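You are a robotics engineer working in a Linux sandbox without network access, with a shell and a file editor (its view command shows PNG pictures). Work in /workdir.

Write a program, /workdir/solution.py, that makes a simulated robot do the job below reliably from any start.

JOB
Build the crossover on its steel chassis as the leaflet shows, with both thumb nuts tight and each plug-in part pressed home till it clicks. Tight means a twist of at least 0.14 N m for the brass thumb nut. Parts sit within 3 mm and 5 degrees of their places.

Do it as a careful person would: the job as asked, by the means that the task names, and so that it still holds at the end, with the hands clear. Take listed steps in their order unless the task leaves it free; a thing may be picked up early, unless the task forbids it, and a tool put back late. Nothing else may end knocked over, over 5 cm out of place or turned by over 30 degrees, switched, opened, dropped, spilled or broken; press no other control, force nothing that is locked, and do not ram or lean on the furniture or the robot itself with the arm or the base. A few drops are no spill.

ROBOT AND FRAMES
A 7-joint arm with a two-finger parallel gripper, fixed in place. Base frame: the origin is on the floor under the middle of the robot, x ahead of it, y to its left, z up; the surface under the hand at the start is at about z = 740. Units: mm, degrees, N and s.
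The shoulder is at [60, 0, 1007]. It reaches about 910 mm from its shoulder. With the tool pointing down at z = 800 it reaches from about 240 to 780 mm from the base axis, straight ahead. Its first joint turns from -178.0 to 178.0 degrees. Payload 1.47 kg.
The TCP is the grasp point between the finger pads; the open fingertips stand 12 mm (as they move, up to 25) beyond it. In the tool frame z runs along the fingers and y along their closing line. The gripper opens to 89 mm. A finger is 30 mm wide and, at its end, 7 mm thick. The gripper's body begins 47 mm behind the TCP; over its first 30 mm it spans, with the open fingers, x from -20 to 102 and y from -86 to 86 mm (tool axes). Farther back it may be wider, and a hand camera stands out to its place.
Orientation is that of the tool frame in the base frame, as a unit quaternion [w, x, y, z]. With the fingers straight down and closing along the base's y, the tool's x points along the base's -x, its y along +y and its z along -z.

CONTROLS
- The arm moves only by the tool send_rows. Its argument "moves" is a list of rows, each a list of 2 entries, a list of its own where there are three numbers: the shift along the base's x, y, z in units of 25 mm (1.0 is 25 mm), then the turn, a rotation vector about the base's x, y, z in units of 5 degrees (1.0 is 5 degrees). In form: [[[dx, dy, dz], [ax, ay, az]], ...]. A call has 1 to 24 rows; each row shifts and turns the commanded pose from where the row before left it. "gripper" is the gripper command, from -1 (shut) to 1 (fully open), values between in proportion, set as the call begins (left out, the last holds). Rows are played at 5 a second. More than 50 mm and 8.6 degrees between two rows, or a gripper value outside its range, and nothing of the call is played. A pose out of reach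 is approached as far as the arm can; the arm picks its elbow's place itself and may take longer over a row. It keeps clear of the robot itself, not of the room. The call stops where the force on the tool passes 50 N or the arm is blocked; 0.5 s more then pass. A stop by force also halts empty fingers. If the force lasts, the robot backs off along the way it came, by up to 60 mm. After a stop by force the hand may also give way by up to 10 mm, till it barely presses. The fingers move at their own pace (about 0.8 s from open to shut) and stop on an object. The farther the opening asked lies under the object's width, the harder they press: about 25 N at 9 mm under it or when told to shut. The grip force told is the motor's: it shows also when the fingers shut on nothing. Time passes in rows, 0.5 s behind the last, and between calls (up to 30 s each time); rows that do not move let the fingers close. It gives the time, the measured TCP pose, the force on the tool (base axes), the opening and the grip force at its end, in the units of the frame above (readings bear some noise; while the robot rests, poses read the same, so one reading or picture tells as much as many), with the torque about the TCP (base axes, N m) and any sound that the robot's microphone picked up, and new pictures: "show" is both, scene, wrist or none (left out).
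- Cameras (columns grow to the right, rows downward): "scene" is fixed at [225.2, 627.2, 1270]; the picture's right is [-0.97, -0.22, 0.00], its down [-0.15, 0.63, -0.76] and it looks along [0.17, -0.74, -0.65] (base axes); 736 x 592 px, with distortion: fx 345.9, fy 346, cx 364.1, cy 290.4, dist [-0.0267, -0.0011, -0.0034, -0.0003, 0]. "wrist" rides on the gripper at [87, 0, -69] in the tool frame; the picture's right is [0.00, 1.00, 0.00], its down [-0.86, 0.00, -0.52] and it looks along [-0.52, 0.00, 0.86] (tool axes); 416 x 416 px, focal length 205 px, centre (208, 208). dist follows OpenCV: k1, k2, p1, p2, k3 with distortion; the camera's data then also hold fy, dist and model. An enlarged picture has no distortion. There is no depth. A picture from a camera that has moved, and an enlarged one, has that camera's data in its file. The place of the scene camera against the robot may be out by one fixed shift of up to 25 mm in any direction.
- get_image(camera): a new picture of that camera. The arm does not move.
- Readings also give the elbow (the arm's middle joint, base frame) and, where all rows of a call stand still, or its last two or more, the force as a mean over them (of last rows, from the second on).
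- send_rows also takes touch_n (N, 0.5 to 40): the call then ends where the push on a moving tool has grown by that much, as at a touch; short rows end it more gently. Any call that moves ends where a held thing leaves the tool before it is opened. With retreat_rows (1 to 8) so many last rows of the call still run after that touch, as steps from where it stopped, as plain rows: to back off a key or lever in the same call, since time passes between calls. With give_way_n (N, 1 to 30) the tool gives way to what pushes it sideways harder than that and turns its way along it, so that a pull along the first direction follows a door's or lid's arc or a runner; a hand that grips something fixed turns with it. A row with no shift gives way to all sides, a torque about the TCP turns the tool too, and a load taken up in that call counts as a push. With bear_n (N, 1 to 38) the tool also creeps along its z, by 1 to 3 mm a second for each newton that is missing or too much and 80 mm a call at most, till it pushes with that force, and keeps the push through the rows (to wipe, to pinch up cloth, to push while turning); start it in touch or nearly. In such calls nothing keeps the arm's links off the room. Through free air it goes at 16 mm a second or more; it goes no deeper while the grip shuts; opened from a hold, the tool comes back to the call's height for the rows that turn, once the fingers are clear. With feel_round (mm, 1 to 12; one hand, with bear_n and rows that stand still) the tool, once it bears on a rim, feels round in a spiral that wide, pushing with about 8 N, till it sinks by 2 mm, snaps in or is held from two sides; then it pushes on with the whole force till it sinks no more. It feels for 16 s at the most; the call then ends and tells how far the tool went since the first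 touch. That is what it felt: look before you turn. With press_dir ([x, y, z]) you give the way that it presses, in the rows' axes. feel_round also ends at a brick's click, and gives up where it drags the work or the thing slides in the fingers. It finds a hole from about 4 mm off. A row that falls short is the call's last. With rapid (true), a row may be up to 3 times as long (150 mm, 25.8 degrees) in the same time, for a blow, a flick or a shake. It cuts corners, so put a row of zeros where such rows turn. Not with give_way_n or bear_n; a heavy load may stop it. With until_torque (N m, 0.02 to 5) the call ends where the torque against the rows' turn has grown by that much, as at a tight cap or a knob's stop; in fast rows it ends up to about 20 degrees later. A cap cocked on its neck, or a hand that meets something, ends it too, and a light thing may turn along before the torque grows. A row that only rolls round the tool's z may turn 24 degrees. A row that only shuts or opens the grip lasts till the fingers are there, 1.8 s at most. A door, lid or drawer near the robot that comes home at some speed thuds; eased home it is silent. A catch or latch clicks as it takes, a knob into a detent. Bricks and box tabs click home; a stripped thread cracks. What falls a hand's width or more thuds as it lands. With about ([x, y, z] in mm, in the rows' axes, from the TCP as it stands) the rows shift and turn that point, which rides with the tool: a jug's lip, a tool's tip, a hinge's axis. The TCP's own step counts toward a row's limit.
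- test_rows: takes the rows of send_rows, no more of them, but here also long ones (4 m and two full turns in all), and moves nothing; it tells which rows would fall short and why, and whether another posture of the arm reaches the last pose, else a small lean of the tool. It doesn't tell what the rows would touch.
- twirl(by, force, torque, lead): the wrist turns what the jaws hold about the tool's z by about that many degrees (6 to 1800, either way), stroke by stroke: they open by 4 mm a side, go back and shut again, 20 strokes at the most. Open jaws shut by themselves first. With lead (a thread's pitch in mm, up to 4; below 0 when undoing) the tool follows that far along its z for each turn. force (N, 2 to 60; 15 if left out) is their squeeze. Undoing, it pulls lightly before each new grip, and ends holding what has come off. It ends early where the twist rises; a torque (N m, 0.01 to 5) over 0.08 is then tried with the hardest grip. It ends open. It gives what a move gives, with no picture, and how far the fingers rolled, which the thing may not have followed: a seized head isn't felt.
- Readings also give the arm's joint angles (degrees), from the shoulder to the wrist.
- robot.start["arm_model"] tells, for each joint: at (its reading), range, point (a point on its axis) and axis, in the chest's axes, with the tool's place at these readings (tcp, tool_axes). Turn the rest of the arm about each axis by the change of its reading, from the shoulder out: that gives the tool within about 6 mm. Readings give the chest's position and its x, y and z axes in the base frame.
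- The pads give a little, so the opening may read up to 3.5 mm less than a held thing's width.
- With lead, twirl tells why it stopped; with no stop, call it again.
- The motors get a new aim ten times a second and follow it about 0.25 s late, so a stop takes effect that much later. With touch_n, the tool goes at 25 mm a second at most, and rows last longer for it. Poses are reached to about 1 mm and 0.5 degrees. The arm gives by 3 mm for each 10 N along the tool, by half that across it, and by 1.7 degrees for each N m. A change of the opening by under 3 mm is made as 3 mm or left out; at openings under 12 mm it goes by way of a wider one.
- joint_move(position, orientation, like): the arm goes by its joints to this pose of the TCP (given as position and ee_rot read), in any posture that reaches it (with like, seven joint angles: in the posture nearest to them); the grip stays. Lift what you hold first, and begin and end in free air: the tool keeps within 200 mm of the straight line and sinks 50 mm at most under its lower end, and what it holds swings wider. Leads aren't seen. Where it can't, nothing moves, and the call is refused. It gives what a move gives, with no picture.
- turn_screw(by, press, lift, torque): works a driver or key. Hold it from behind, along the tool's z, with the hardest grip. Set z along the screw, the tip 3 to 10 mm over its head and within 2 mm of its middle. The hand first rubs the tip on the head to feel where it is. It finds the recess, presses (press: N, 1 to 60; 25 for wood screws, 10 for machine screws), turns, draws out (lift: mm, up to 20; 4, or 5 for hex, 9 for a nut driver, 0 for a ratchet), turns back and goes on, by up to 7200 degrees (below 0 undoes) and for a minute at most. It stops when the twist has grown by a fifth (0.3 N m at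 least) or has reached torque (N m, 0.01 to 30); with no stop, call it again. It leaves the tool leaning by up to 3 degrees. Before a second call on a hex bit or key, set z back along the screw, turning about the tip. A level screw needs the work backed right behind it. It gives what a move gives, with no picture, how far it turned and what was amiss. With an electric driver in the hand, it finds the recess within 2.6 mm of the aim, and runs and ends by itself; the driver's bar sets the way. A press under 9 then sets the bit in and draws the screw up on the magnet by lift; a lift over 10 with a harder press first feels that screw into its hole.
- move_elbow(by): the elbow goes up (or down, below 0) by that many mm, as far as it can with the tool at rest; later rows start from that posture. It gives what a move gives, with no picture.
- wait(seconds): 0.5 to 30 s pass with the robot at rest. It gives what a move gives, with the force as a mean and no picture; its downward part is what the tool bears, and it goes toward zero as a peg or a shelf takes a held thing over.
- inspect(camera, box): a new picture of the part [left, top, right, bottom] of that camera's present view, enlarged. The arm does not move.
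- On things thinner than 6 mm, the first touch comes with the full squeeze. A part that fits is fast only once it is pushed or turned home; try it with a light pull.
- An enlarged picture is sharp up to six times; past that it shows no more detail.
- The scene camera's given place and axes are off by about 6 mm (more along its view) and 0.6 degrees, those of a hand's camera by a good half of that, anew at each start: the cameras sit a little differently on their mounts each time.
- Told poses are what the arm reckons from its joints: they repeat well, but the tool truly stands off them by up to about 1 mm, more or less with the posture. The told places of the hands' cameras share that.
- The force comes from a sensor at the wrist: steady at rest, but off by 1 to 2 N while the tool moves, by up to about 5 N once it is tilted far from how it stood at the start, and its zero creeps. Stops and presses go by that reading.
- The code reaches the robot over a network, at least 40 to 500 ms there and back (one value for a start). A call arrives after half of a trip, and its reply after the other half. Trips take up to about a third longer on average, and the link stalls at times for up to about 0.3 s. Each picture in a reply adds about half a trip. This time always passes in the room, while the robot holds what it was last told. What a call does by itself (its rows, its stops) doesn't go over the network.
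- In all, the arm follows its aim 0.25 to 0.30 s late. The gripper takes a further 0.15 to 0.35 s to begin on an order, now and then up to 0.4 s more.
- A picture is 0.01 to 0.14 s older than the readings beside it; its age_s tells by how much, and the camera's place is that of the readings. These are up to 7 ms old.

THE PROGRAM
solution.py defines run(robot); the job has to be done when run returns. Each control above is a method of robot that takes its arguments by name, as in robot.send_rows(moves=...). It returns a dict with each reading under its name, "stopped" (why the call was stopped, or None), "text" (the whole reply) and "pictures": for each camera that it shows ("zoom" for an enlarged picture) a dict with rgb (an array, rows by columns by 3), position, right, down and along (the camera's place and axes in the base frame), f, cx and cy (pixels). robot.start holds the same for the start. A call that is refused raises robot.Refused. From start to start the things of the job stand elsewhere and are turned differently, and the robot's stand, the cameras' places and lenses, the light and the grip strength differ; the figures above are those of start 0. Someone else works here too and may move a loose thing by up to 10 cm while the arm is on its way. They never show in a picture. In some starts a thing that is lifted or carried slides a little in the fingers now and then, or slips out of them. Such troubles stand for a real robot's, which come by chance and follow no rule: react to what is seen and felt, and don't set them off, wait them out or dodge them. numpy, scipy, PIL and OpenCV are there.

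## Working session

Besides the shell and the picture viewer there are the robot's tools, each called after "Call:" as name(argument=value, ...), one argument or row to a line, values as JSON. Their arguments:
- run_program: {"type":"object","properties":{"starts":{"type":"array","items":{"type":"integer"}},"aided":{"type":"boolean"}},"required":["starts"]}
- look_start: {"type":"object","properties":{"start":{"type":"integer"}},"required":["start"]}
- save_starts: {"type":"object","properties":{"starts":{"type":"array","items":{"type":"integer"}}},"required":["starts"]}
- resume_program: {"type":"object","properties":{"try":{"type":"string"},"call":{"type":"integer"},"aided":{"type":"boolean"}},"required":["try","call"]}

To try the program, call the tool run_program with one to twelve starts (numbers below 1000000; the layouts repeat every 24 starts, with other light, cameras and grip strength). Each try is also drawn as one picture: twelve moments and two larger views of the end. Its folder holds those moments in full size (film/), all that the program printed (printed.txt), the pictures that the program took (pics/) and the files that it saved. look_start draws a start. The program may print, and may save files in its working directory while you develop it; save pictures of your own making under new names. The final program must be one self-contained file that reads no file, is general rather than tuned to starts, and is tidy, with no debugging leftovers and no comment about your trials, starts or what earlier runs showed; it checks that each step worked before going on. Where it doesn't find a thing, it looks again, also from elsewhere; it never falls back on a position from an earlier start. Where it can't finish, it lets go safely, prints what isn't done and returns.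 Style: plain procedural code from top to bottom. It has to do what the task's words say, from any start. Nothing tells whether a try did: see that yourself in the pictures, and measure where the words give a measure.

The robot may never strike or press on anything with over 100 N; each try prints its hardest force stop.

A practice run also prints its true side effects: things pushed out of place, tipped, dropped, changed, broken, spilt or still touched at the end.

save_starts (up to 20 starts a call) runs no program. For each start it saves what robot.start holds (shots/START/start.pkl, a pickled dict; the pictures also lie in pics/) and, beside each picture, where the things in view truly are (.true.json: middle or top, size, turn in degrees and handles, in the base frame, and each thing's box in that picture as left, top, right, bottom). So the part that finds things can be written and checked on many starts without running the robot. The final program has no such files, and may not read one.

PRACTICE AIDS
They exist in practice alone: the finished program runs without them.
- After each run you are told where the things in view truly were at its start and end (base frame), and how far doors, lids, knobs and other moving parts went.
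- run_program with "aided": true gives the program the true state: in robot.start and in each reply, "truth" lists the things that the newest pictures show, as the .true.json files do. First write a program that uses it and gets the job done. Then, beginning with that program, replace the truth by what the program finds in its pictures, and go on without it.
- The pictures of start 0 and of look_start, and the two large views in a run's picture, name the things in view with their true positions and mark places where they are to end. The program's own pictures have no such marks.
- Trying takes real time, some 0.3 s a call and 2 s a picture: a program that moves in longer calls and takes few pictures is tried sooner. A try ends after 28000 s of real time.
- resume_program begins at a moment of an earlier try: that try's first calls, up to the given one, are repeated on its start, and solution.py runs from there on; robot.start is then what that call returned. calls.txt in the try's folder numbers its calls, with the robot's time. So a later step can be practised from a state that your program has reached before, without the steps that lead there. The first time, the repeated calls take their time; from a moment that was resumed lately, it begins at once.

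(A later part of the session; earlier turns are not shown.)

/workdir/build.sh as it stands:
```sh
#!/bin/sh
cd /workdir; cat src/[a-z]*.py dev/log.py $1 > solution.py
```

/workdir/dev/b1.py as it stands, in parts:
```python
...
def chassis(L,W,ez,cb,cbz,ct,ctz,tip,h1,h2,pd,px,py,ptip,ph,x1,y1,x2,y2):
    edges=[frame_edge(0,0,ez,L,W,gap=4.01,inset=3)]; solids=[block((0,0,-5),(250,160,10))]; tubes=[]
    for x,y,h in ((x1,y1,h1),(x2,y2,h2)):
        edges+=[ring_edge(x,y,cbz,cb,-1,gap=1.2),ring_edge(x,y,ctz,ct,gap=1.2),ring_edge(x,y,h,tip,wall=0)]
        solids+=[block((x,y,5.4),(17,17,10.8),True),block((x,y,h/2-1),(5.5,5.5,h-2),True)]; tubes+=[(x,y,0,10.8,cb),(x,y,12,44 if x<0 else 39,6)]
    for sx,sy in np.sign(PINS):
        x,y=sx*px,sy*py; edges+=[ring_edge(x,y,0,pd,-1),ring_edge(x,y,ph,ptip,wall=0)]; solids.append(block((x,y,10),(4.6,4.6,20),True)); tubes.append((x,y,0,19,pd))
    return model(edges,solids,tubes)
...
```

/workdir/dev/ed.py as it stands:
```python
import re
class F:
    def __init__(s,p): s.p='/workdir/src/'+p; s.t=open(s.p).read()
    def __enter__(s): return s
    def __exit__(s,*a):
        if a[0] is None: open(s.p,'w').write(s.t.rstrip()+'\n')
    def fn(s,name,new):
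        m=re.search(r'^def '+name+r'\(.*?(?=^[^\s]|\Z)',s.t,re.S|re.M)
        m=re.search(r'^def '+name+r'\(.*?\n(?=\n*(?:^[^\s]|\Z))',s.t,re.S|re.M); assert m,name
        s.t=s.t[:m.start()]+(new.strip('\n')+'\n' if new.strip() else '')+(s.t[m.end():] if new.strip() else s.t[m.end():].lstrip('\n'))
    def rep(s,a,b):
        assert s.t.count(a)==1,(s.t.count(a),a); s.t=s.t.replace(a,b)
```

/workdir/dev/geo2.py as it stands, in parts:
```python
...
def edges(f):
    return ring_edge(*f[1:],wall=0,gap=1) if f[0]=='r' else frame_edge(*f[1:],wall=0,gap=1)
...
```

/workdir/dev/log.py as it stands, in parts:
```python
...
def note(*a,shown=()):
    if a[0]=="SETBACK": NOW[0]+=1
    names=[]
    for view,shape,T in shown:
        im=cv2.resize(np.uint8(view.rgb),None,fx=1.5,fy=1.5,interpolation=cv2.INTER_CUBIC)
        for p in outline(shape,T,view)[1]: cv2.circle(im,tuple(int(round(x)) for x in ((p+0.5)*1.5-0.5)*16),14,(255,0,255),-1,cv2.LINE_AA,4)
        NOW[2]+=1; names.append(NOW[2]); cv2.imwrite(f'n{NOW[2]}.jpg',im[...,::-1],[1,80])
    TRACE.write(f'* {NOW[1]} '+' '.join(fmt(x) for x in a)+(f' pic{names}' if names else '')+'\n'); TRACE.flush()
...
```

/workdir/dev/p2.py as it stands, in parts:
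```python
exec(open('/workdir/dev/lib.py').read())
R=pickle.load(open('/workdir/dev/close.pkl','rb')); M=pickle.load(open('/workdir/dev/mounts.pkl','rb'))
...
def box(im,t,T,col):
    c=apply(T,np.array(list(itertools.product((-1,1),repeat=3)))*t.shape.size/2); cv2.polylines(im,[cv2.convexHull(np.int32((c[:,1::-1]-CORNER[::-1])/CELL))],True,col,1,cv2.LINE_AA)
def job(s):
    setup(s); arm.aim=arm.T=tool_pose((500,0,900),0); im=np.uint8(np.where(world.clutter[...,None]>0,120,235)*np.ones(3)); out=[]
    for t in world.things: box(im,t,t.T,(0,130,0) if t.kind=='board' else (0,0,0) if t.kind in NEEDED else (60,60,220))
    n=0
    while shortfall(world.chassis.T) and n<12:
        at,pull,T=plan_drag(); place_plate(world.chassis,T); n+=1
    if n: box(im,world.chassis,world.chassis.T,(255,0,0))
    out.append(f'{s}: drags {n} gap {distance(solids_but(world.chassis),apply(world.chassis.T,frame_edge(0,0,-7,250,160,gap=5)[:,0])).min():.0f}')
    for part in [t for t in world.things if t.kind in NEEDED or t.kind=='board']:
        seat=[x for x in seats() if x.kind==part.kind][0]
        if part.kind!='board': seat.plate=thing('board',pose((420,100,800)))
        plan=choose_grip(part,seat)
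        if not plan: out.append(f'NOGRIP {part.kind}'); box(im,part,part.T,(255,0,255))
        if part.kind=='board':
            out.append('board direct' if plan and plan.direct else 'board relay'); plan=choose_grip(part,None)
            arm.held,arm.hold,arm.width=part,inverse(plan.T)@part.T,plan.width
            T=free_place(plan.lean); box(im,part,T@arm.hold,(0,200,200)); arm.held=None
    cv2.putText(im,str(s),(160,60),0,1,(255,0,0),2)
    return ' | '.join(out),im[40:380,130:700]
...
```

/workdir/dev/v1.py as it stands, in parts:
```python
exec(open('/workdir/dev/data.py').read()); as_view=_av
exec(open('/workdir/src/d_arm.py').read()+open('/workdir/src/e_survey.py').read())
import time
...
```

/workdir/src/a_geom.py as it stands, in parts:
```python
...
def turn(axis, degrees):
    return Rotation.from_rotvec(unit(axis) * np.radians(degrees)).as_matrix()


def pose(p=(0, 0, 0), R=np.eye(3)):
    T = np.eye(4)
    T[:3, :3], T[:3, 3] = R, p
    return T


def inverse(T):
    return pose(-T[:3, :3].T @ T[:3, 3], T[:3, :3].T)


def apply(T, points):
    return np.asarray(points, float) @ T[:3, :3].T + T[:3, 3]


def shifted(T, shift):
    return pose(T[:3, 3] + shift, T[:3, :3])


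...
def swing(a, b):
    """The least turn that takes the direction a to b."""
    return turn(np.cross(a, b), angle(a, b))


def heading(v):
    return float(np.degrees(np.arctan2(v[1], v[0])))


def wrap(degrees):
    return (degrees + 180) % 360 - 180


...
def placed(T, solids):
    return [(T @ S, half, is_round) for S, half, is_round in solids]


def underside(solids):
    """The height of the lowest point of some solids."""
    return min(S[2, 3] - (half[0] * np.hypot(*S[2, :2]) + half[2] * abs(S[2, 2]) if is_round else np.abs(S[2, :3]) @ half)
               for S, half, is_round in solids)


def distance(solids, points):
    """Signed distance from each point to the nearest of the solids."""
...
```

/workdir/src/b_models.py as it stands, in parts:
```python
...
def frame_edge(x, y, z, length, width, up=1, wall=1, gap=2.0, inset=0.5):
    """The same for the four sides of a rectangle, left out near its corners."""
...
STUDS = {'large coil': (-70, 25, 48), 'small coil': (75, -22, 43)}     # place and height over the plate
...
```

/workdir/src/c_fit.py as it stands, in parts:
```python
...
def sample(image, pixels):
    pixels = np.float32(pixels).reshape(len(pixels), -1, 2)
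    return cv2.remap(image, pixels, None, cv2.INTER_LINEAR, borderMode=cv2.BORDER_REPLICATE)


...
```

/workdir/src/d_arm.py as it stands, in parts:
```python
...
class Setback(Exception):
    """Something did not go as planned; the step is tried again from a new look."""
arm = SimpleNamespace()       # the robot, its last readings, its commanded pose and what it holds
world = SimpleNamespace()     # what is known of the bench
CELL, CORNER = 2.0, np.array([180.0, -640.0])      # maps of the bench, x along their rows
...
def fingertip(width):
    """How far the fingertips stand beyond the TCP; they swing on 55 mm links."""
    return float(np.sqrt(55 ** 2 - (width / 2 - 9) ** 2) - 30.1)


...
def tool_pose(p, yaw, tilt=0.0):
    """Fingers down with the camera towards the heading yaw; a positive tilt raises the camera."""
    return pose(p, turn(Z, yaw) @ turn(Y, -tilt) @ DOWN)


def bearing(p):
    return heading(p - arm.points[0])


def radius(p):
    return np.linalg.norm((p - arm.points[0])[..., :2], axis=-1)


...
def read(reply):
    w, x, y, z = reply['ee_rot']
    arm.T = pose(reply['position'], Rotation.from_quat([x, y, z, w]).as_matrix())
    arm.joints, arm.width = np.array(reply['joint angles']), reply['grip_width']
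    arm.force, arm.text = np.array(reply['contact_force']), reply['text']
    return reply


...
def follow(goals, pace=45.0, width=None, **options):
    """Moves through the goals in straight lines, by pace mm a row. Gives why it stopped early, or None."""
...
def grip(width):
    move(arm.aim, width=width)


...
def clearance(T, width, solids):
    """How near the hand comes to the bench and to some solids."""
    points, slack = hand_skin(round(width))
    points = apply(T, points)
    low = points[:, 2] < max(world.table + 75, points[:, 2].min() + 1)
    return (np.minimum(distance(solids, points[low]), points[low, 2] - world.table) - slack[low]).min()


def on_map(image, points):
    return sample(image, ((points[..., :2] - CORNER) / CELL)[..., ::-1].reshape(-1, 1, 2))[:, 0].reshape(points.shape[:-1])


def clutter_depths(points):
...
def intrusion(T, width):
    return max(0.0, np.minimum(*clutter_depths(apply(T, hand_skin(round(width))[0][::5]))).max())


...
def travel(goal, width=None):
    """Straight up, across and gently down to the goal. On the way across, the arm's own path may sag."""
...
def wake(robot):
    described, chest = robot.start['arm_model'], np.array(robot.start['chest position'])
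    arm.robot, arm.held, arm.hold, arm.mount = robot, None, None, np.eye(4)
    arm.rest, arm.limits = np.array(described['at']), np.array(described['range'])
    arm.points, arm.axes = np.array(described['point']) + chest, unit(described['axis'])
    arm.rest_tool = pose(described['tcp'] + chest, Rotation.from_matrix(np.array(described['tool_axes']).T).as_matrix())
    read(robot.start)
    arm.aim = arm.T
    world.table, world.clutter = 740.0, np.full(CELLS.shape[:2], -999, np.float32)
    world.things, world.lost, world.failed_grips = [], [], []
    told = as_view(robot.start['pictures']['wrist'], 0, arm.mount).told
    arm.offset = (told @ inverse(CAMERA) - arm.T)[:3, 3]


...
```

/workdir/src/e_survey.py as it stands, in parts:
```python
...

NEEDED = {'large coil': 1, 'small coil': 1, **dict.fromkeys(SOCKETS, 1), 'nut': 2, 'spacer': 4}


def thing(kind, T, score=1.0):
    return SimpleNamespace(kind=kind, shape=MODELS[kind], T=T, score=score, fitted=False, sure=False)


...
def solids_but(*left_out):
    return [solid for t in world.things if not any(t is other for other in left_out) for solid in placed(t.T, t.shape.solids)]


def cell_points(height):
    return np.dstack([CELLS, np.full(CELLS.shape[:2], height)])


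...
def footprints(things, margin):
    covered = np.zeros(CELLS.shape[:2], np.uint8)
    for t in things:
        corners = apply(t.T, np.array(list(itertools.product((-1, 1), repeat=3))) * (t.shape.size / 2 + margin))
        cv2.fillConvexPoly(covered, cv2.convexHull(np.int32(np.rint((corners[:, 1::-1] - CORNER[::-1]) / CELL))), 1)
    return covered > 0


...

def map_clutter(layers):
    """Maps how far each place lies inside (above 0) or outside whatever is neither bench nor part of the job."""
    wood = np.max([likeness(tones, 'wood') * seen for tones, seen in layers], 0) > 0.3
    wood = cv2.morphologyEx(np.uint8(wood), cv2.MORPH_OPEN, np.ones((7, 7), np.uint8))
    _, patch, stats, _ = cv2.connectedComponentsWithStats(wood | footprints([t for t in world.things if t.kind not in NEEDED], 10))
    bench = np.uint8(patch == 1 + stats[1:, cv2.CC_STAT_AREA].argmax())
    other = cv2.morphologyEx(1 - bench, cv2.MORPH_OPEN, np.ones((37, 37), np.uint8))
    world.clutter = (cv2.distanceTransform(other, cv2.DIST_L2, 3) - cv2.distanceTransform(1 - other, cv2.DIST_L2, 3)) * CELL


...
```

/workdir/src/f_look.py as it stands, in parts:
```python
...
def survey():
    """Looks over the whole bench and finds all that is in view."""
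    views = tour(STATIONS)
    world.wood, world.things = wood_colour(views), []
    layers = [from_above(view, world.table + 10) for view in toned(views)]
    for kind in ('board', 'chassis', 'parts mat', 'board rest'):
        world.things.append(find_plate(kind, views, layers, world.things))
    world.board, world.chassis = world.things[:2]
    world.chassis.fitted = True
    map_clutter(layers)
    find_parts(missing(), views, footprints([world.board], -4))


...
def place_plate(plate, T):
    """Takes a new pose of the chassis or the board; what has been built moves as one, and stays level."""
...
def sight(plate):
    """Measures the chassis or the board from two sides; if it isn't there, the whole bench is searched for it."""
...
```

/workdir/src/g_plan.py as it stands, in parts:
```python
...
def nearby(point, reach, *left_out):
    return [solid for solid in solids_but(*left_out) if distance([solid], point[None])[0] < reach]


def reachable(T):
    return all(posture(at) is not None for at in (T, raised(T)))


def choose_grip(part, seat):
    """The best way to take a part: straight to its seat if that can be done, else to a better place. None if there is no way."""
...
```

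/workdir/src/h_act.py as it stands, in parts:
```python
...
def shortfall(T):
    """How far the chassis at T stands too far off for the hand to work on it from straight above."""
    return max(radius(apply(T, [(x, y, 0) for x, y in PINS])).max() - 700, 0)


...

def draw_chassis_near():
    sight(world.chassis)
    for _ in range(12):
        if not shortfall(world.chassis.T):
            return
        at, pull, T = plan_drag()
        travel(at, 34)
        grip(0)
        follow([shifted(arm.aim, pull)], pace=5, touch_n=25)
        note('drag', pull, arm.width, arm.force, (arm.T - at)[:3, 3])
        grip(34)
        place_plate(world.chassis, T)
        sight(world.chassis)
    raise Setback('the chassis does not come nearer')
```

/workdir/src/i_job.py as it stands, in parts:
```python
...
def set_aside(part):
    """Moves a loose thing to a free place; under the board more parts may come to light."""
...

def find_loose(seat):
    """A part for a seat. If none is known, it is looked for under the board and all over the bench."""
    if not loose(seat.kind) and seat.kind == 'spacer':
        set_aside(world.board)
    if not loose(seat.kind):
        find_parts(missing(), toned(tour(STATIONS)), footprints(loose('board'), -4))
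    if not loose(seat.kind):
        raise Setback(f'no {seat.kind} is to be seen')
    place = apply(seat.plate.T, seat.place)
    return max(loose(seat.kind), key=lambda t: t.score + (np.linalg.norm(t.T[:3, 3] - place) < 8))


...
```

View /tmp/m.png

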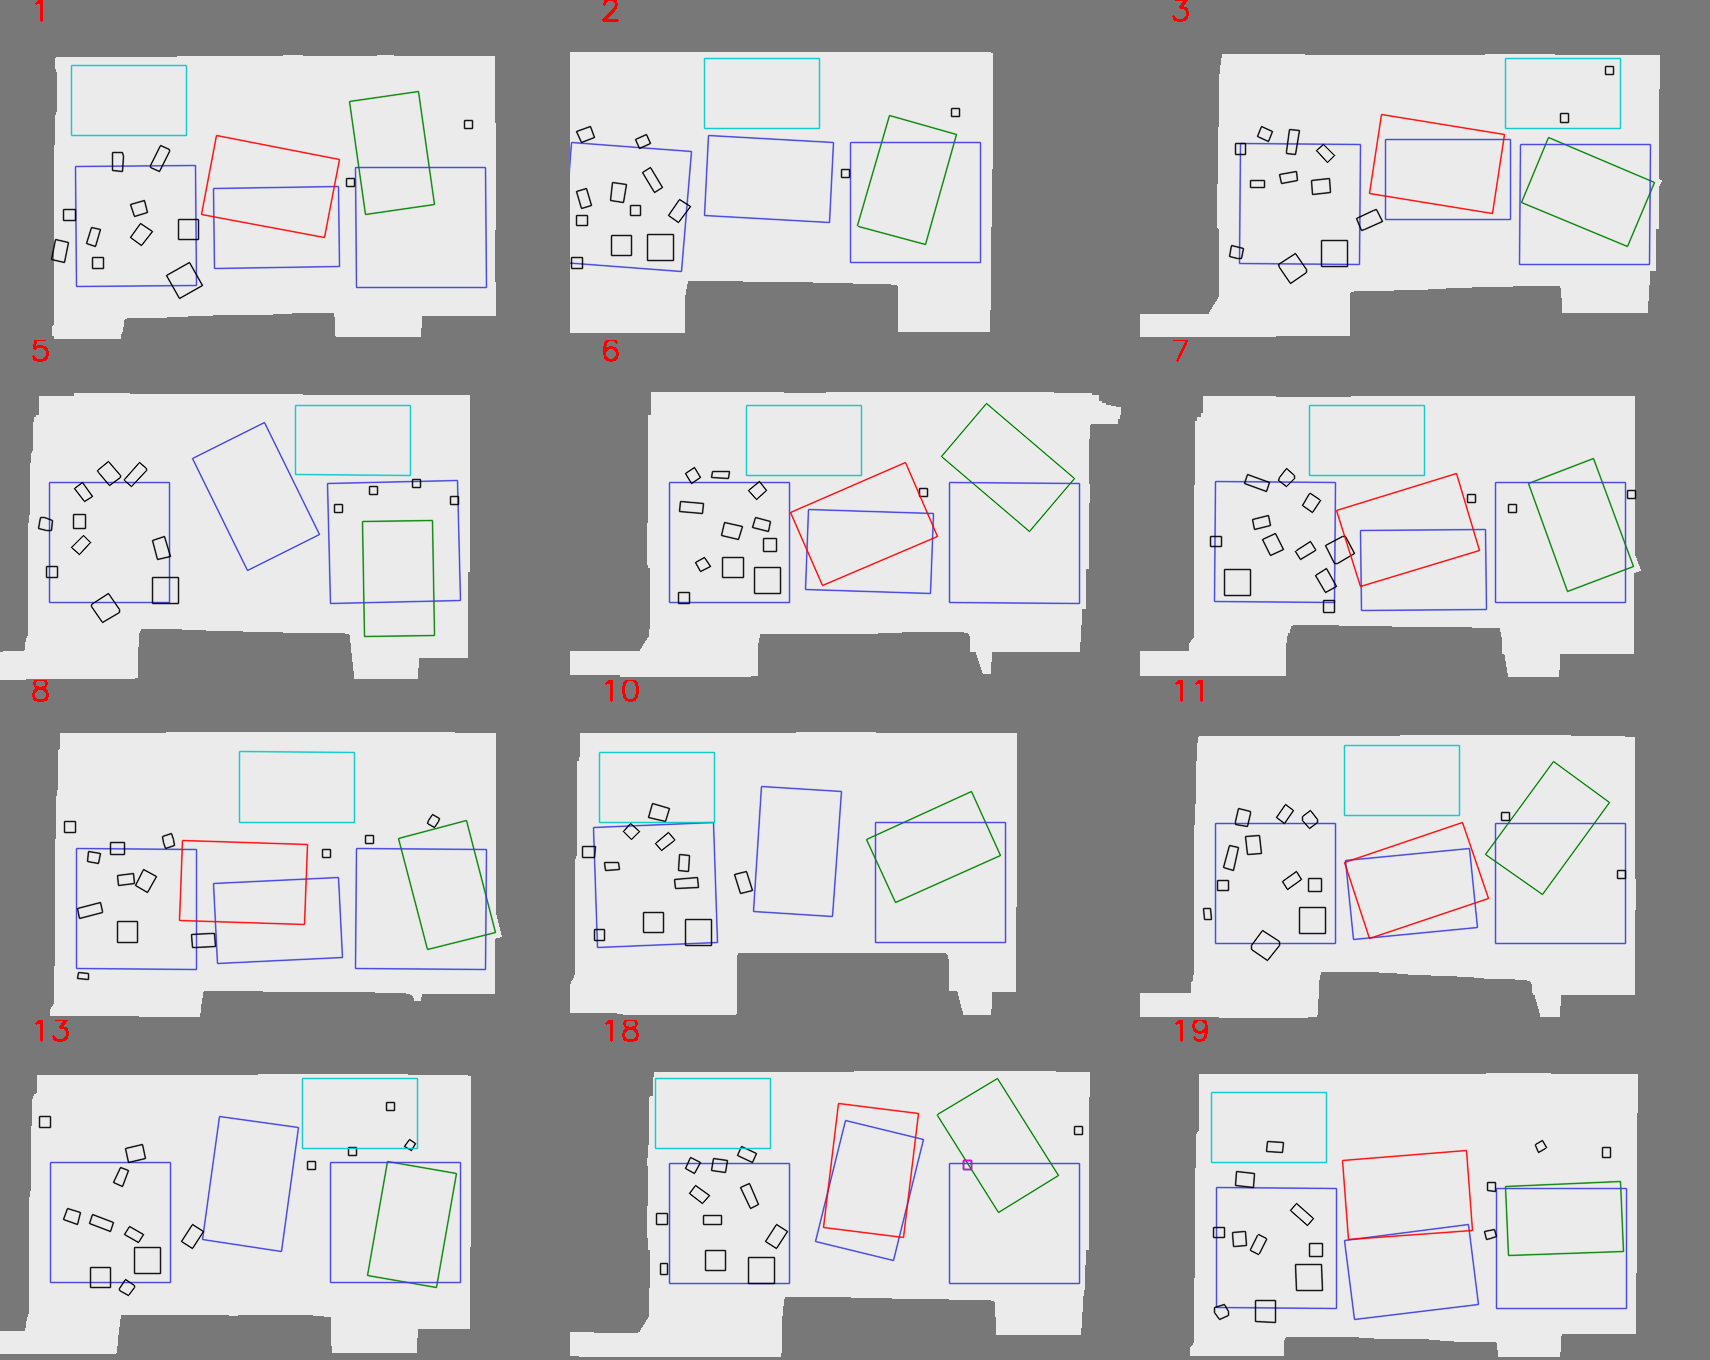

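```bash
cd /workdir && export OMP_NUM_THREADS=1 OPENBLAS_NUM_THREADS=1 && cat > /tmp/e.py <<'EOF'
import sys; sys.path.insert(0,'/workdir/dev')
from ed import F
with F('e_survey.py') as f:
    f.rep("""    other = cv2.morphologyEx(1 - bench, cv2.MORPH_OPEN, np.ones((37, 37), np.uint8))
    world.clutter = (cv2.distanceTransform(other, cv2.DIST_L2, 3) - cv2.distanceTransform(1 - other, cv2.DIST_L2, 3)) * CELL
""","""    world.clutter = -room_round(cv2.morphologyEx(1 - bench, cv2.MORPH_OPEN, np.ones((37, 37), np.uint8)) > 0)
""")
    f.rep("def map_clutter(layers):","""def room_round(taken):
    \"\"\"Maps how far each place lies from what is taken; inside it, below 0.\"\"\"
    outside, inside = (cv2.distanceTransform(np.uint8(mask), cv2.DIST_L2, 3) for mask in (~taken, taken))
    return (outside - inside) * CELL


def map_clutter(layers):""")
with F('g_plan.py') as f:
    f.fn('free_place','''
def shadow(T, shape):
    """Points all over the patch of bench that a thing covers."""
    rim = cv2.convexHull(np.float32(apply(T, shape.edges[:, 0])[:, :2]))
    grid = np.stack(np.meshgrid(*map(np.arange, rim.min(0)[0], rim.max(0)[0], (10, 10))), -1).reshape(-1, 2)
    inner = [point for point in grid if cv2.pointPolygonTest(rim, tuple(map(float, point)), False) > 0]
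    return np.array([*rim[::max(1, len(rim) // 16), 0], *inner])


def free_place(lean):
    """A pose of the hand, tilted by lean, that sets the held part down on bare bench with room all round.
    The board keeps off the place that it came from, and may lap over a mat if it has to."""
    part, choices = arm.held, []
    mats = [t for t in world.things if t.kind in ('parts mat', 'board rest')]
    in_the_way = [t for t in world.things if (t.kind not in ('parts mat', 'board rest') if part is world.board else t is not part)]
    room, off_mats = room_round((world.clutter > 0) | footprints(in_the_way, 0)), room_round(footprints(mats, 0))
    places = cell_points(world.table)[::6, ::6][np.minimum(room, off_mats)[::6, ::6] > 15]
    places = places[(radius(places) > 310) & (radius(places) < 660)]
    bearings = np.array([bearing(place) for place in places])
    for yaw in range(0, 360, 15):
        T = tool_pose((0, 0, 0), yaw, lean)
        T = shifted(T, -(T @ arm.hold)[:3, 3] * (1, 1, 0) - Z * underside(placed(T @ arm.hold, part.shape.solids)))
        covered, top = places[:, None, :2] + shadow(T @ arm.hold, part.shape), (T @ arm.hold)[:3, 2]
        free, lap = on_map(room, covered).min(1), np.maximum(5 - on_map(off_mats, covered).min(1), 0)
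        cost = (200 / np.maximum(free + 5, 1) - 5 * np.minimum(free, 0) + 0.25 * lap + 0.01 * np.abs(radius(places) - 480)
                + 0.003 * np.linalg.norm(places - arm.T[:3, 3], axis=1) + 0.005 * np.abs(wrap(yaw - bearings))
                + 0.05 * np.maximum(np.abs(wrap(heading(top) - bearings)) - 70, 0) * (abs(top[2]) < 0.5))
        choices += [(cost[i], shifted(T, places[i])) for i in np.argsort(cost)[:150]]
    best = (np.inf, None)
    for cost, T in sorted(choices, key=lambda choice: choice[0]):
        if cost > best[0]:
            break
        cost += 0.2 * intrusion(T, arm.width)
        if cost < best[0] and reachable(T) and clearance(T, arm.width + 14, nearby(T[:3, 3], 320, part)) > 0.3:
            best = (cost, T)
    if best[1] is None:
        raise Setback(f'there is no room to set the {part.kind} down')
    return best[1]
''')
with F('d_arm.py') as f:
    f.fn('on_map','''
def on_map(image, points):
    return sample(image, ((points[..., :2] - CORNER) / CELL)[..., ::-1]).reshape(points.shape[:-1])
''')
with F('h_act.py') as f:
    f.fn('plan_drag','''
def pulls(T):
    """The ways to pull the chassis at T by a stud's collar, each with its outcome; the other stud follows a little."""
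    studs = apply(T, [(x, y, 0) for x, y, _ in STUDS.values()])
    for (near, far), by, length in itertools.product((studs, studs[::-1]), range(-60, 61, 20), (14, 28, 42)):
        pull = turn(Z, bearing(T[:3, 3]) + by) @ -X * length
        yield near, pull, pose(near + pull, swing(far - near, far - near - 0.8 * pull)) @ pose(-near) @ T


def plan_drag():
    """The first of a row of pulls that brings the chassis near enough and keeps it clear of other things."""
    room = room_round((world.clutter > 0) | footprints([t for t in world.things if t is not world.chassis], 0))
    rim = frame_edge(0, 0, 0, *world.chassis.shape.size[:2], gap=5)[:, 0]

    def effort(T):
        return 10 + 0.15 * max(14 - on_map(room, apply(T, rim)).min(), 0) ** 2

    routes = []
    for stud, pull, T in pulls(world.chassis.T):
        grips = (tool_pose(stud + Z * (fingertip(18) + 4), heading(-pull), tilt) for tilt in (0, 10, 20, 30))
        at = next((G for G in grips if reachable(G) and clearance(G, 34, solids_but(world.chassis)) > 1), None)
        if at is not None:
            routes.append((effort(T), T, (at, pull, T)))
    if not routes:
        raise Setback('the chassis is out of reach')
    for depth in range(7):
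        routes = sorted(routes, key=lambda route: route[0] + (1 + depth) * shortfall(route[1]) + 0.2 * radius(route[1][:3, 3]))[:12]
        if depth == 6 or not shortfall(routes[0][1]):
            return routes[0][2]
        routes = [(cost + effort(then), then, first) for cost, T, first in routes for _, _, then in pulls(T)]
''')
EOF
python3 /tmp/e.py; time python3 dev/p2.py 1 2 3 5 6 7 8 10 11 13 18 19; python3 -c "
import cv2; im=cv2.imread('/tmp/m.png'); cv2.imwrite('/tmp/m.png',cv2.resize(im,None,fx=.75,fy=.75,interpolation=cv2.INTER_AREA))"
```

```text
1: drags 3 gap 14 | board relay
2: drags 0 gap 19 | board direct
3: drags 1 gap 21 | board relay
5: drags 0 gap 21 | board relay
6: drags 3 gap 15 | board relay | NOGRIP spacer
7: drags 3 gap 6 | board relay | NOGRIP spacer
8: drags 5 gap 14 | board relay | NOGRIP spacer
10: drags 0 gap 6 | board direct
11: drags 1 gap 11 | board relay
13: drags 0 gap 2 | board relay
18: drags 1 gap 35 | board relay | NOGRIP spacer
19: drags 5 gap 18 | board relay
real	1m21.755s
user	2m21.803s
sys	0m0.640s
```

View /tmp/m.png

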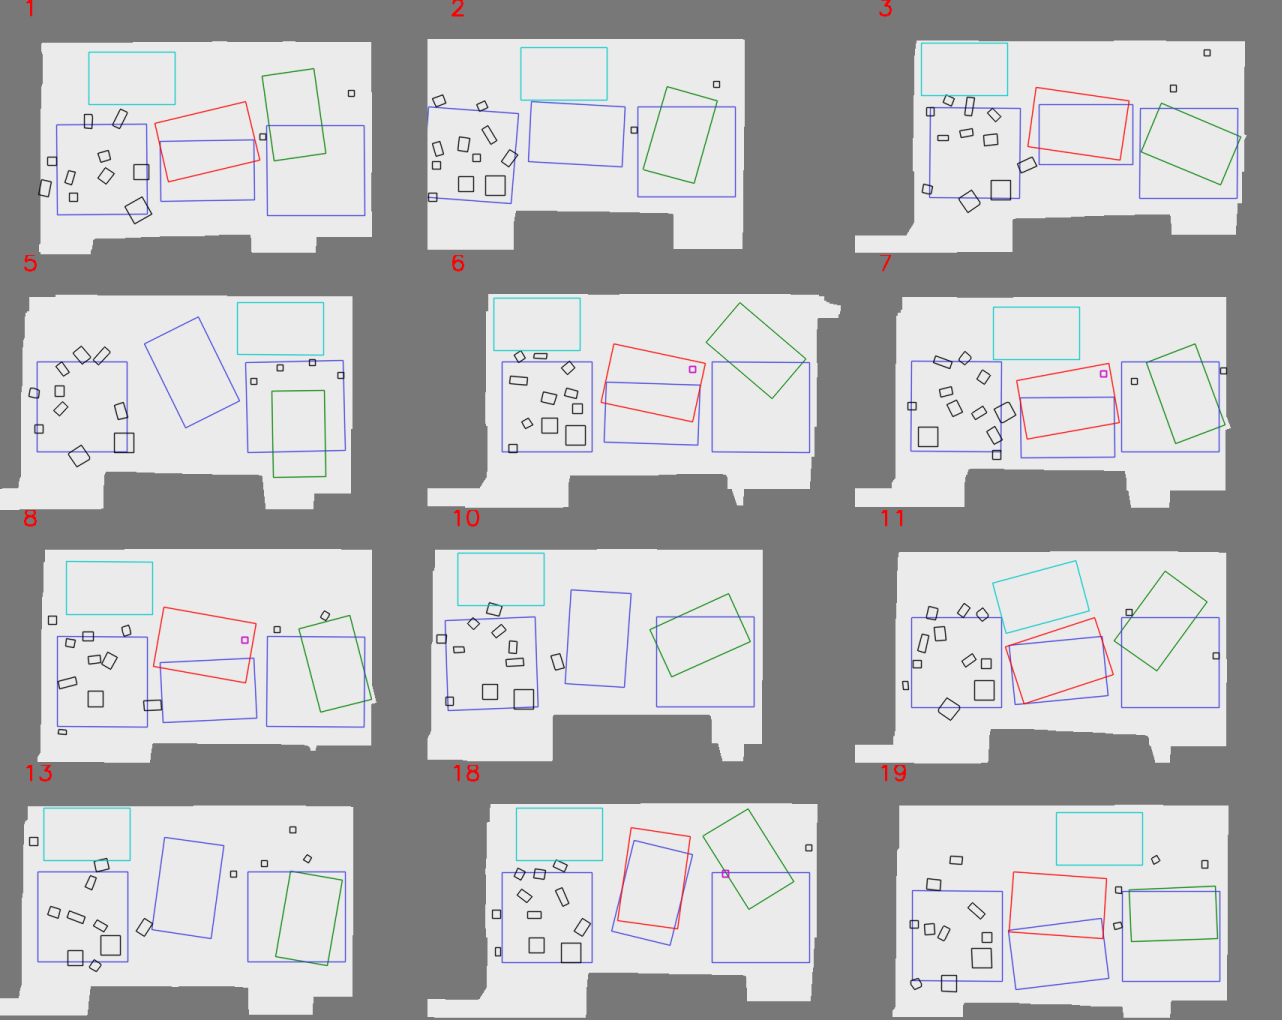

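```bash
cd /workdir && export OMP_NUM_THREADS=1 OPENBLAS_NUM_THREADS=1 && cat > /tmp/e.py <<'EOF'
import sys; sys.path.insert(0,'/workdir/dev')
from ed import F
with F('g_plan.py') as f:
    f.fn('shadow','''
def shadow(T, shape):
    """Points all over the patch of bench that a thing covers."""
    hull = cv2.convexHull(np.float32(apply(T, shape.edges[:, 0])[:, :2]), clockwise=False)[:, 0]
    hull = cv2.approxPolyDP(hull, 1.0, True)[:, 0]
    rim = np.concatenate([np.linspace(a, b, 2 + int(np.linalg.norm(b - a) / 10)) for a, b in zip(hull, np.roll(hull, 1, 0))])
    grid = itertools.product(*map(np.arange, hull.min(0) + 5, hull.max(0), (12, 12)))
    return np.array([*rim, *(point for point in grid if cv2.pointPolygonTest(hull, tuple(map(float, point)), False) > 0)])
''')
    f.rep("""    The board keeps off the place that it came from, and may lap over a mat if it has to.\"\"\"
    part, choices = arm.held, []
    mats = [t for t in world.things if t.kind in ('parts mat', 'board rest')]
    in_the_way = [t for t in world.things if (t.kind not in ('parts mat', 'board rest') if part is world.board else t is not part)]
    room, off_mats = room_round((world.clutter > 0) | footprints(in_the_way, 0)), room_round(footprints(mats, 0))
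""","""    The board keeps off the place that it came from; it may lap a little over a mat or the bench's near edge.\"\"\"
    part, choices, beyond = arm.held, [], world.clutter > 0
    if part is world.board:
        taken = beyond & np.roll(beyond, -15, 0) | footprints([t for t in world.things if t.kind not in MATS], 0)
    else:
        taken = beyond | footprints([t for t in world.things + world.kept_free if t is not part], 0)
    room, off_mats = room_round(taken), room_round(footprints([t for t in world.things if t.kind in MATS], 0))
""")
with F('e_survey.py') as f:
    f.rep("'nut': 2, 'spacer': 4}\n","'nut': 2, 'spacer': 4}\nMATS = ('parts mat', 'board rest')\n")
with F('f_look.py') as f:
    f.rep("('board', 'chassis', 'parts mat', 'board rest')","('board', 'chassis', *MATS)")
with F('d_arm.py') as f:
    f.rep("world.things, world.lost, world.failed_grips = [], [], []","world.things, world.lost, world.failed_grips, world.kept_free = [], [], [], []")
with F('h_act.py') as f:
    f.rep("""keeps it clear of other things.\"\"\"
    room = room_round((world.clutter > 0) | footprints([t for t in world.things if t is not world.chassis], 0))
    rim = frame_edge(0, 0, 0, *world.chassis.shape.size[:2], gap=5)[:, 0]

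    def effort(T):
        return 10 + 0.15 * max(14 - on_map(room, apply(T, rim)).min(), 0) ** 2
""","""keeps it clear of other things;
    also where the chassis will end. Loose parts count for less, as they can be set aside.\"\"\"
    room = room_round((world.clutter > 0) | footprints([t for t in world.things if t.kind in (*MATS, 'board')], 0))
    rim = frame_edge(0, 0, 0, *world.chassis.shape.size[:2], gap=5)[:, 0]

    def effort(T):
        return 10 + 0.15 * max(14 - on_map(room, apply(T, rim)).min(), 0) ** 2 + 15 * len(in_the_way(T))
""")
    f.rep("            return routes[0][2]\n","            return *routes[0][2], routes[0][1]\n")
    f.rep("def plan_drag():","""def in_the_way(T):
    \"\"\"The loose parts that the chassis would touch at T.\"\"\"
    parts = [t for t in world.things if t.kind in NEEDED and not t.fitted]
    gaps = distance([(T, world.chassis.shape.size / 2 + 50 * Z, False)], np.array([t.T[:3, 3] for t in parts]).reshape(-1, 3))
    return [t for t, gap in zip(parts, gaps) if gap < 8 + t.shape.size.max() / 2]


def plan_drag():""")
    f.fn('draw_chassis_near','')
    f.t+='''

def drag(at, pull, T):
    travel(at, 34)
    grip(0)
    follow([shifted(arm.aim, pull)], pace=5, touch_n=25)
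    note('drag', pull, arm.width, arm.force, (arm.T - at)[:3, 3])
    grip(34)
    place_plate(world.chassis, T)
    sight(world.chassis)
'''
with F('i_job.py') as f:
    f.rep("def find_loose(seat):","""def draw_chassis_near():
    \"\"\"Brings the chassis to where the hand can work on all of it from straight above.\"\"\"
    sight(world.chassis)
    for _ in range(16):
        world.kept_free = []
        if not shortfall(world.chassis.T):
            return
        at, pull, then, at_last = plan_drag()
        world.kept_free = [thing('chassis', then), thing('chassis', at_last)]
        for part in in_the_way(then):
            if np.linalg.norm((part.T - then)[:2, 3]) < np.linalg.norm((part.T - world.chassis.T)[:2, 3]) and choose_grip(part, None):
                set_aside(part)
        drag(at, pull, then)
    raise Setback('the chassis does not come nearer')


def find_loose(seat):""")
EOF
python3 /tmp/e.py; python3 - <<'EOF'
s=open('/workdir/dev/p2.py').read()
s=s.replace("at,pull,T=plan_drag(); place_plate(world.chassis,T); n+=1","""t0=time.time(); at,pull,T,last=plan_drag(); n+=1
        for p in in_the_way(T):
            if np.linalg.norm((p.T-T)[:2,3])<np.linalg.norm((p.T-world.chassis.T)[:2,3]):
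                plan=choose_grip(p,None); out.append(f'aside {p.kind} {time.time()-t0:.1f}s'); world.kept_free=[thing('chassis',last)]; arm.held,arm.hold,arm.width=p,inverse(plan.T)@p.T,plan.width
                p.T=free_place(plan.lean)@arm.hold; arm.held=None; box(im,p,p.T,(255,128,0))
        place_plate(world.chassis,T)""")
open('/workdir/dev/p2.py','w').write(s)
EOF
time python3 dev/p2.py 1 3 6 7 8 10 11 13 19; python3 -c "
import cv2; im=cv2.imread('/tmp/m.png'); cv2.imwrite('/tmp/m.png',cv2.resize(im,None,fx=.7,fy=.7,interpolation=cv2.INTER_AREA))"
```

```text
1: drags 3 gap 11 | board relay
3: drags 1 gap 21 | board relay
aside spacer 1.0s | 6: drags 3 gap 19 | board relay
aside spacer 2.3s | 7: drags 3 gap 12 | board relay
aside spacer 0.7s | 8: drags 4 gap 12 | board relay
10: drags 0 gap 6 | board direct
11: drags 1 gap 11 | board relay
13: drags 0 gap 2 | board relay
19: drags 5 gap 18 | board relay
real	0m38.716s
user	1m15.477s
sys	0m0.468s
```

View /tmp/m.png

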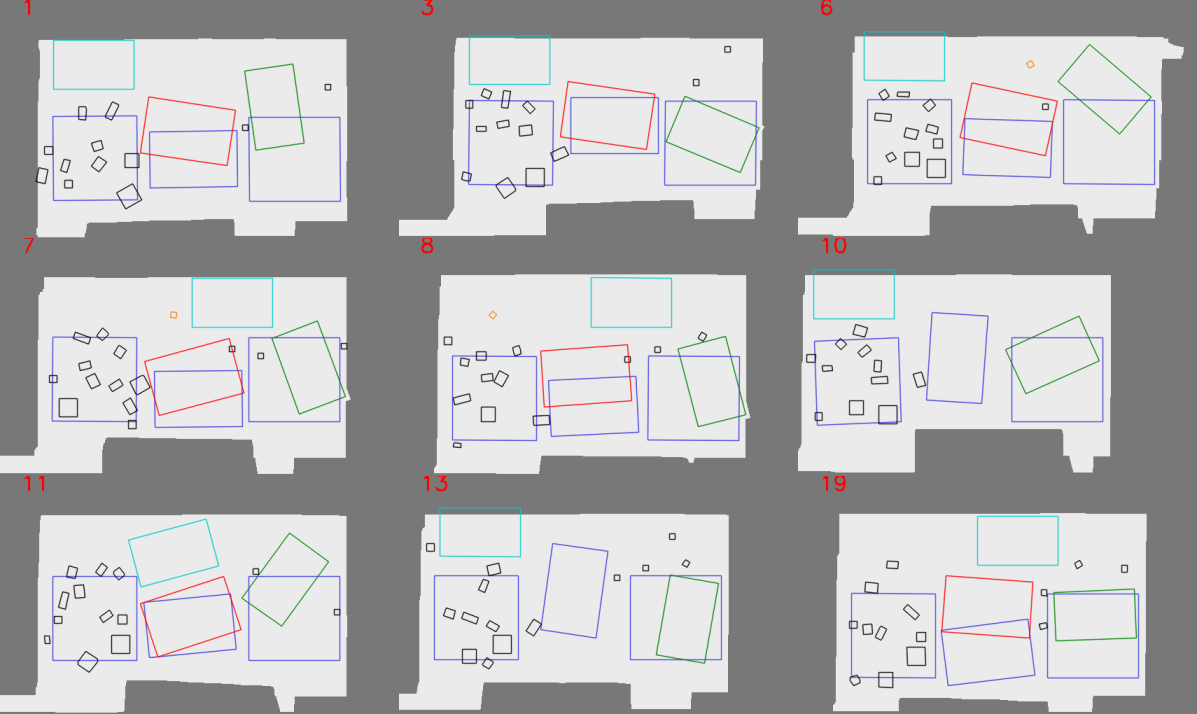

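```bash
cd /workdir && ./build.sh && python3 - <<'EOF'
import ast,builtins
src=open('solution.py').read(); t=ast.parse(src)
defined=set(dir(builtins))
for n in ast.walk(t):
    if isinstance(n,(ast.FunctionDef,ast.ClassDef)): defined.add(n.name)
    elif isinstance(n,ast.Name) and isinstance(n.ctx,ast.Store): defined.add(n.id)
    elif isinstance(n,ast.arg): defined.add(n.arg)
    elif isinstance(n,ast.alias): defined.add((n.asname or n.name).split('.')[0])
    elif isinstance(n,ast.ExceptHandler) and n.name: defined.add(n.name)
used={n.id for n in ast.walk(t) if isinstance(n,ast.Name) and isinstance(n.ctx,ast.Load)}
print('undefined',used-defined); print('unused',[n.name for n in t.body if isinstance(n,ast.FunctionDef) and n.name not in used])
EOF
```

```text
undefined set()
unused []
```

Call:
run_program(
  starts=[13,7,10,18],
)

```text
start 13: the program ran to its end; ended at 958 s after 409 calls; force stops 0; side effects: xo can black is still touched; picture: runs/013_start13/film.png
truly, at the start (base frame, mm): crossover chassis middle [588.0, 121.0, 770.0], turned 172.0 degrees; nylon spacer middle [508.0, 441.0, 746.0], turned -100.0 degrees; nylon spacer middle [434.0, 400.0, 746.0], turned -66.0 degrees; nylon spacer middle [550.0, 243.0, 746.0], turned 19.0 degrees; nylon spacer middle [524.0, 325.0, 746.0], turned 174.0 degrees; circuit board middle [669.0, 444.0, 772.0], turned -10.0 degrees; large copper coil middle [740.0, -85.0, 760.0], turned -90.0 degrees; small copper coil middle [775.0, -179.0, 757.0], turned 14.0 degrees; brass thumb nut middle [795.0, -126.0, 748.0], turned 21.0 degrees; brass thumb nut middle [463.0, -291.0, 746.0], turned -85.0 degrees; can capacitor middle [693.0, 5.0, 753.0], turned -124.0 degrees; can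 capacitor middle [690.0, -110.0, 758.0], turned -29.0 degrees; film capacitor middle [527.0, -109.0, 749.0], turned -78.0 degrees; film capacitor middle [653.0, -235.0, 755.0], turned -108.0 degrees; ceramic resistor middle [665.0, -177.0, 754.0], turned 70.0 degrees; ceramic resistor middle [574.0, -137.0, 754.0], turned 158.0 degrees
truly, at the end (base frame, mm): crossover chassis middle [587.0, 121.0, 770.0], turned 172.0 degrees; nylon spacer middle [683.0, 47.0, 757.0], turned 1.0 degrees; circuit board middle [588.0, 121.0, 775.0], turned 172.0 degrees; large copper coil middle [653.0, 86.0, 779.0], turned 52.0 degrees; small copper coil middle [517.0, 153.0, 777.0], turned 16.0 degrees; brass thumb nut middle [516.0, 153.0, 793.0], turned -29.0 degrees; brass thumb nut middle [653.0, 86.0, 798.0], turned 174.0 degrees; can capacitor middle [552.0, 82.0, 787.0], turned 160.0 degrees; can capacitor middle [690.0, -111.0, 831.0], turned -29.0 degrees; film capacitor middle [527.0, -109.0, 749.0], turned -78.0 degrees; film capacitor middle [653.0, -235.0, 755.0], turned -108.0 degrees; ceramic resistor middle [665.0, -177.0, 754.0], turned 70.0 degrees; ceramic resistor middle [574.0, -137.0, 754.0], turned 158.0 degrees; terminal plug middle [530.0, -226.0, 752.0], turned -13.0 degrees; component board middle [665.0, -160.0, 744.0], turned -90.0 degrees; crossover leaflet middle [951.0, 70.0, 873.0], turned -91.0 degrees
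Setback: joint_move was refused: it found no way there; nothing moved.
Setback: joint_move was refused: it found no way there; nothing moved.
Setback: joint_move was refused: it found no way there; nothing moved.
Setback: joint_move was refused: it found no way there; nothing moved.
Setback: joint_move was refused: it found no way there; nothing moved.
Setback: joint_move was refused: it found no way there; nothing moved.
Setback: joint_move was refused: it found no way there; nothing moved.
Setback: joint_move was refused: it found no way there; nothing moved.
Setback: joint_move was refused: it found no way there; nothing moved.
Setback: joint_move was refused: it found no way there; nothing moved.
Setback: joint_move was refused: it found no way there; nothing moved.
Setback: joint_move was refused: it found no way there; nothing moved.
Setback: joint_move was refused: it found no way there; nothing moved.
Setback: joint_move was refused: it found no way there; nothing moved.
Not done: black can, yellow capacitor, red capacitor, white resistor, grey resistor, terminal plug

start 7: the program ran to its end; ended at 615 s after 339 calls; force stops 0; side effects: none; picture: runs/013_start7/film.png
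truly, at the start (base frame, mm): crossover chassis middle [719.0, 186.0, 770.0], turned -89.0 degrees; nylon spacer middle [578.0, 283.0, 746.0], turned 118.0 degrees; nylon spacer middle [598.0, 364.0, 754.0], turned -91.0 degrees; circuit board middle [630.0, 501.0, 772.0], turned 20.0 degrees; large copper coil middle [745.0, -186.0, 760.0], turned -11.0 degrees; small copper coil middle [679.0, 20.0, 755.0], turned -1.0 degrees; brass thumb nut middle [793.0, -2.0, 750.0], turned 93.0 degrees; brass thumb nut middle [663.0, -229.0, 754.0], turned -10.0 degrees; can capacitor middle [741.0, -8.0, 761.0], turned -60.0 degrees; can capacitor middle [625.0, -137.0, 758.0], turned 13.0 degrees; film capacitor middle [669.0, -115.0, 757.0], turned 26.0 degrees; film capacitor middle [585.0, -38.0, 755.0], turned -33.0 degrees; ceramic resistor middle [546.0, -146.0, 754.0], turned 71.0 degrees; ceramic resistor middle [681.0, -50.0, 754.0], turned 123.0 degrees; terminal plug middle [536.0, -86.0, 754.0], turned -43.0 degrees; component board middle [665.0, -110.0, 744.0], turned -90.0 degrees
truly, at the end (base frame, mm): crossover chassis middle [645.0, 176.0, 770.0], turned -75.0 degrees; nylon spacer middle [614.0, 59.0, 757.0], turned -108.0 degrees; nylon spacer middle [560.0, 261.0, 757.0], turned 69.0 degrees; nylon spacer middle [731.0, 90.0, 757.0], turned 95.0 degrees; circuit board middle [630.0, 501.0, 772.0], turned 20.0 degrees; large copper coil middle [745.0, -186.0, 760.0], turned -11.0 degrees; small copper coil middle [679.0, 20.0, 755.0], turned -1.0 degrees; brass thumb nut middle [793.0, -2.0, 750.0], turned 93.0 degrees; brass thumb nut middle [663.0, -229.0, 754.0], turned -10.0 degrees; can capacitor middle [741.0, -8.0, 761.0], turned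 -60.0 degrees; can capacitor middle [625.0, -137.0, 758.0], turned 13.0 degrees; film capacitor middle [669.0, -115.0, 757.0], turned 26.0 degrees; film capacitor middle [585.0, -38.0, 755.0], turned -33.0 degrees; ceramic resistor middle [546.0, -146.0, 754.0], turned 71.0 degrees; ceramic resistor middle [681.0, -50.0, 754.0], turned 123.0 degrees; terminal plug middle [536.0, -86.0, 754.0], turned -43.0 degrees
Setback: a move was cut short: stopped in row 3: the held thing left the tool; the commanded pose is now the measured one.
Setback: the fingers did not close on the spacer as they should.
Setback: the spacer is not where it was.
Setback: the spacer is no longer there.
Setback: the fingers met something at the spacer: stopped in row 12: the force on the tool changed by as much as was asked; the commanded pose now lies on the row's line, as far along as the tool got.
Setback: the fingers met something at the spacer: stopped in row 9: the force on the tool changed by as much as was asked; the commanded pose now lies on the row's line, as far along as the tool got.
Setback: the spacer is no longer there.
Setback: the spacer is no longer there.
Setback: the spacer is no longer there.
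Setback: the fingers met something at the spacer: stopped in row 12: the force on the tool changed by as much as was asked; the commanded pose now lies on the row's line, as far along as the tool got.
Not done: spacer, board, large coil, small coil, nut, nut, blue can, black can, yellow capacitor, red capacitor, white resistor, grey resistor, terminal plug

start 10: the program ran to its end; ended at 66 s after 57 calls; force stops 0; side effects: none; picture: runs/013_start10/film.png
truly, at the start (base frame, mm): crossover chassis middle [601.0, 74.0, 770.0], turned -4.0 degrees; circuit board middle [594.0, 346.0, 772.0], turned -66.0 degrees; large copper coil middle [765.0, -123.0, 760.0], turned -7.0 degrees; small copper coil middle [744.0, -211.0, 757.0], turned -88.0 degrees; brass thumb nut middle [769.0, -321.0, 754.0], turned 126.0 degrees; brass thumb nut middle [605.0, -342.0, 748.0], turned -77.0 degrees; can capacitor middle [664.0, -33.0, 753.0], turned -74.0 degrees; can capacitor middle [627.0, -152.0, 758.0], turned -91.0 degrees; film capacitor middle [525.0, -202.0, 749.0], turned 75.0 degrees; film capacitor middle [632.0, -296.0, 760.0], turned -88.0 degrees; ceramic resistor middle [666.0, -147.0, 754.0], turned -87.0 degrees; ceramic resistor middle [582.0, -190.0, 754.0], turned -52.0 degrees; terminal plug middle [563.0, -258.0, 756.0], turned -133.0 degrees; blue shorts middle [453.0, -493.0, 830.0], its own corners (two of the hem, then the upper outer ends) [[473.0, -449.0, 807.0], [324.0, -466.0, 765.0], [343.0, -562.0, 773.0], [486.0, -569.0, 764.0]], the middle of its top edge [385.0, -505.0, 780.0], 18% lying open; beige shorts middle [450.0, -483.0, 770.0], its own corners (two of the hem, then the upper outer ends) [[459.0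, -438.0, 745.0], [328.0, -448.0, 745.0], [330.0, -552.0, 749.0], [479.0, -577.0, 746.0]], the middle of its top edge [373.0, -504.0, 745.0], 18% lying open; component board middle [669.0, -209.0, 744.0], turned -88.0 degrees
truly, at the end (base frame, mm): crossover chassis middle [601.0, 74.0, 770.0], turned -4.0 degrees; circuit board middle [594.0, 346.0, 772.0], turned -66.0 degrees; large copper coil middle [765.0, -123.0, 760.0], turned -7.0 degrees; small copper coil middle [744.0, -211.0, 757.0], turned -88.0 degrees; brass thumb nut middle [769.0, -321.0, 754.0], turned 126.0 degrees; brass thumb nut middle [605.0, -342.0, 748.0], turned -77.0 degrees; can capacitor middle [664.0, -33.0, 753.0], turned -74.0 degrees; can capacitor middle [627.0, -152.0, 758.0], turned -91.0 degrees; film capacitor middle [525.0, -202.0, 749.0], turned 75.0 degrees; film capacitor middle [632.0, -296.0, 760.0], turned -88.0 degrees; ceramic resistor middle [666.0, -147.0, 754.0], turned -87.0 degrees; ceramic resistor middle [582.0, -190.0, 754.0], turned -52.0 degrees; terminal plug middle [563.0, -258.0, 756.0], turned -133.0 degrees; circuit board rest middle [665.0, 360.0, 750.0], turned -90.0 degrees; crossover leaflet middle [904.0, 164.0, 873.0], turned -90.0 degrees
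Setback: the spacer is not where it was.
Setback: there is no place to look from.
Setback: there is no place to look from.
Setback: there is no place to look from.
Setback: there is no place to look from.
Setback: there is no place to look from.
Setback: there is no place to look from.
Not done: spacer, spacer, spacer, spacer, board, large coil, small coil, nut, nut, blue can, black can, yellow capacitor, red capacitor, white resistor, grey resistor, terminal plug

start 18: the program ran to its end; ended at 1084 s after 486 calls; force stops 0; side effects: none; picture: runs/013_start18/film.png
truly, at the start (base frame, mm): crossover chassis middle [599.0, 219.0, 770.0], turned 166.0 degrees; nylon spacer middle [481.0, 636.0, 746.0], turned 99.0 degrees; nylon spacer middle [549.0, 414.0, 754.0], turned -40.0 degrees; circuit board middle [507.0, 476.0, 768.0], turned 32.0 degrees; large copper coil middle [760.0, 4.0, 760.0], turned 28.0 degrees; small copper coil middle [741.0, -90.0, 757.0], turned 91.0 degrees; brass thumb nut middle [757.0, -192.0, 751.0], turned 180.0 degrees; brass thumb nut middle [658.0, -197.0, 746.0], turned 21.0 degrees; can capacitor middle [692.0, 33.0, 761.0], turned 41.0 degrees; can capacitor middle [608.0, -122.0, 758.0], turned -28.0 degrees; film capacitor middle [660.0, -95.0, 762.0], turned -90.0 degrees; film capacitor middle [551.0, -81.0, 755.0], turned 81.0 degrees; ceramic resistor middle [612.0, -21.0, 754.0], turned 25.0 degrees; ceramic resistor middle [528.0, -26.0, 746.0], turned -113.0 degrees; terminal plug middle [551.0, -135.0, 756.0], turned 153.0 degrees; blue shorts middle [453.0, -343.0, 830.0], its own corners (two of the hem, then the upper outer ends) [[473.0, -299.0, 807.0], [324.0, -316.0, 765.0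], [343.0, -412.0, 773.0], [486.0, -419.0, 764.0]], the middle of its top edge [385.0, -355.0, 780.0], 18% lying open
truly, at the end (base frame, mm): crossover chassis middle [565.0, 222.0, 770.0], turned 171.0 degrees; nylon spacer middle [471.0, 298.0, 757.0], turned -101.0 degrees; circuit board middle [566.0, 221.0, 775.0], turned 171.0 degrees; large copper coil middle [631.0, 186.0, 779.0], turned 169.0 degrees; small copper coil middle [495.0, 254.0, 777.0], turned 81.0 degrees; brass thumb nut middle [495.0, 255.0, 792.0], turned -87.0 degrees; brass thumb nut middle [631.0, 186.0, 798.0], turned -75.0 degrees; can capacitor middle [693.0, 34.0, 761.0], turned 58.0 degrees; can capacitor middle [609.0, -122.0, 758.0], turned -34.0 degrees; film capacitor middle [660.0, -95.0, 762.0], turned -90.0 degrees; film capacitor middle [551.0, -81.0, 755.0], turned 81.0 degrees; ceramic resistor middle [612.0, -21.0, 754.0], turned 25.0 degrees; ceramic resistor middle [528.0, -26.0, 746.0], turned -113.0 degrees; terminal plug middle [551.0, -135.0, 756.0], turned 153.0 degrees
Setback: a place is out of reach.
Setback: the nut does not run down its stud.
Setback: the nut cannot be gripped where it lies.
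Setback: the nut cannot be gripped where it lies.
Setback: the nut cannot be gripped where it lies.
Setback: the nut is not where it was.
Setback: the nut is not where it was.
Setback: the nut is not where it was.
Not done: nut, blue can, black can, yellow capacitor, red capacitor, white resistor, grey resistor, terminal plug
```

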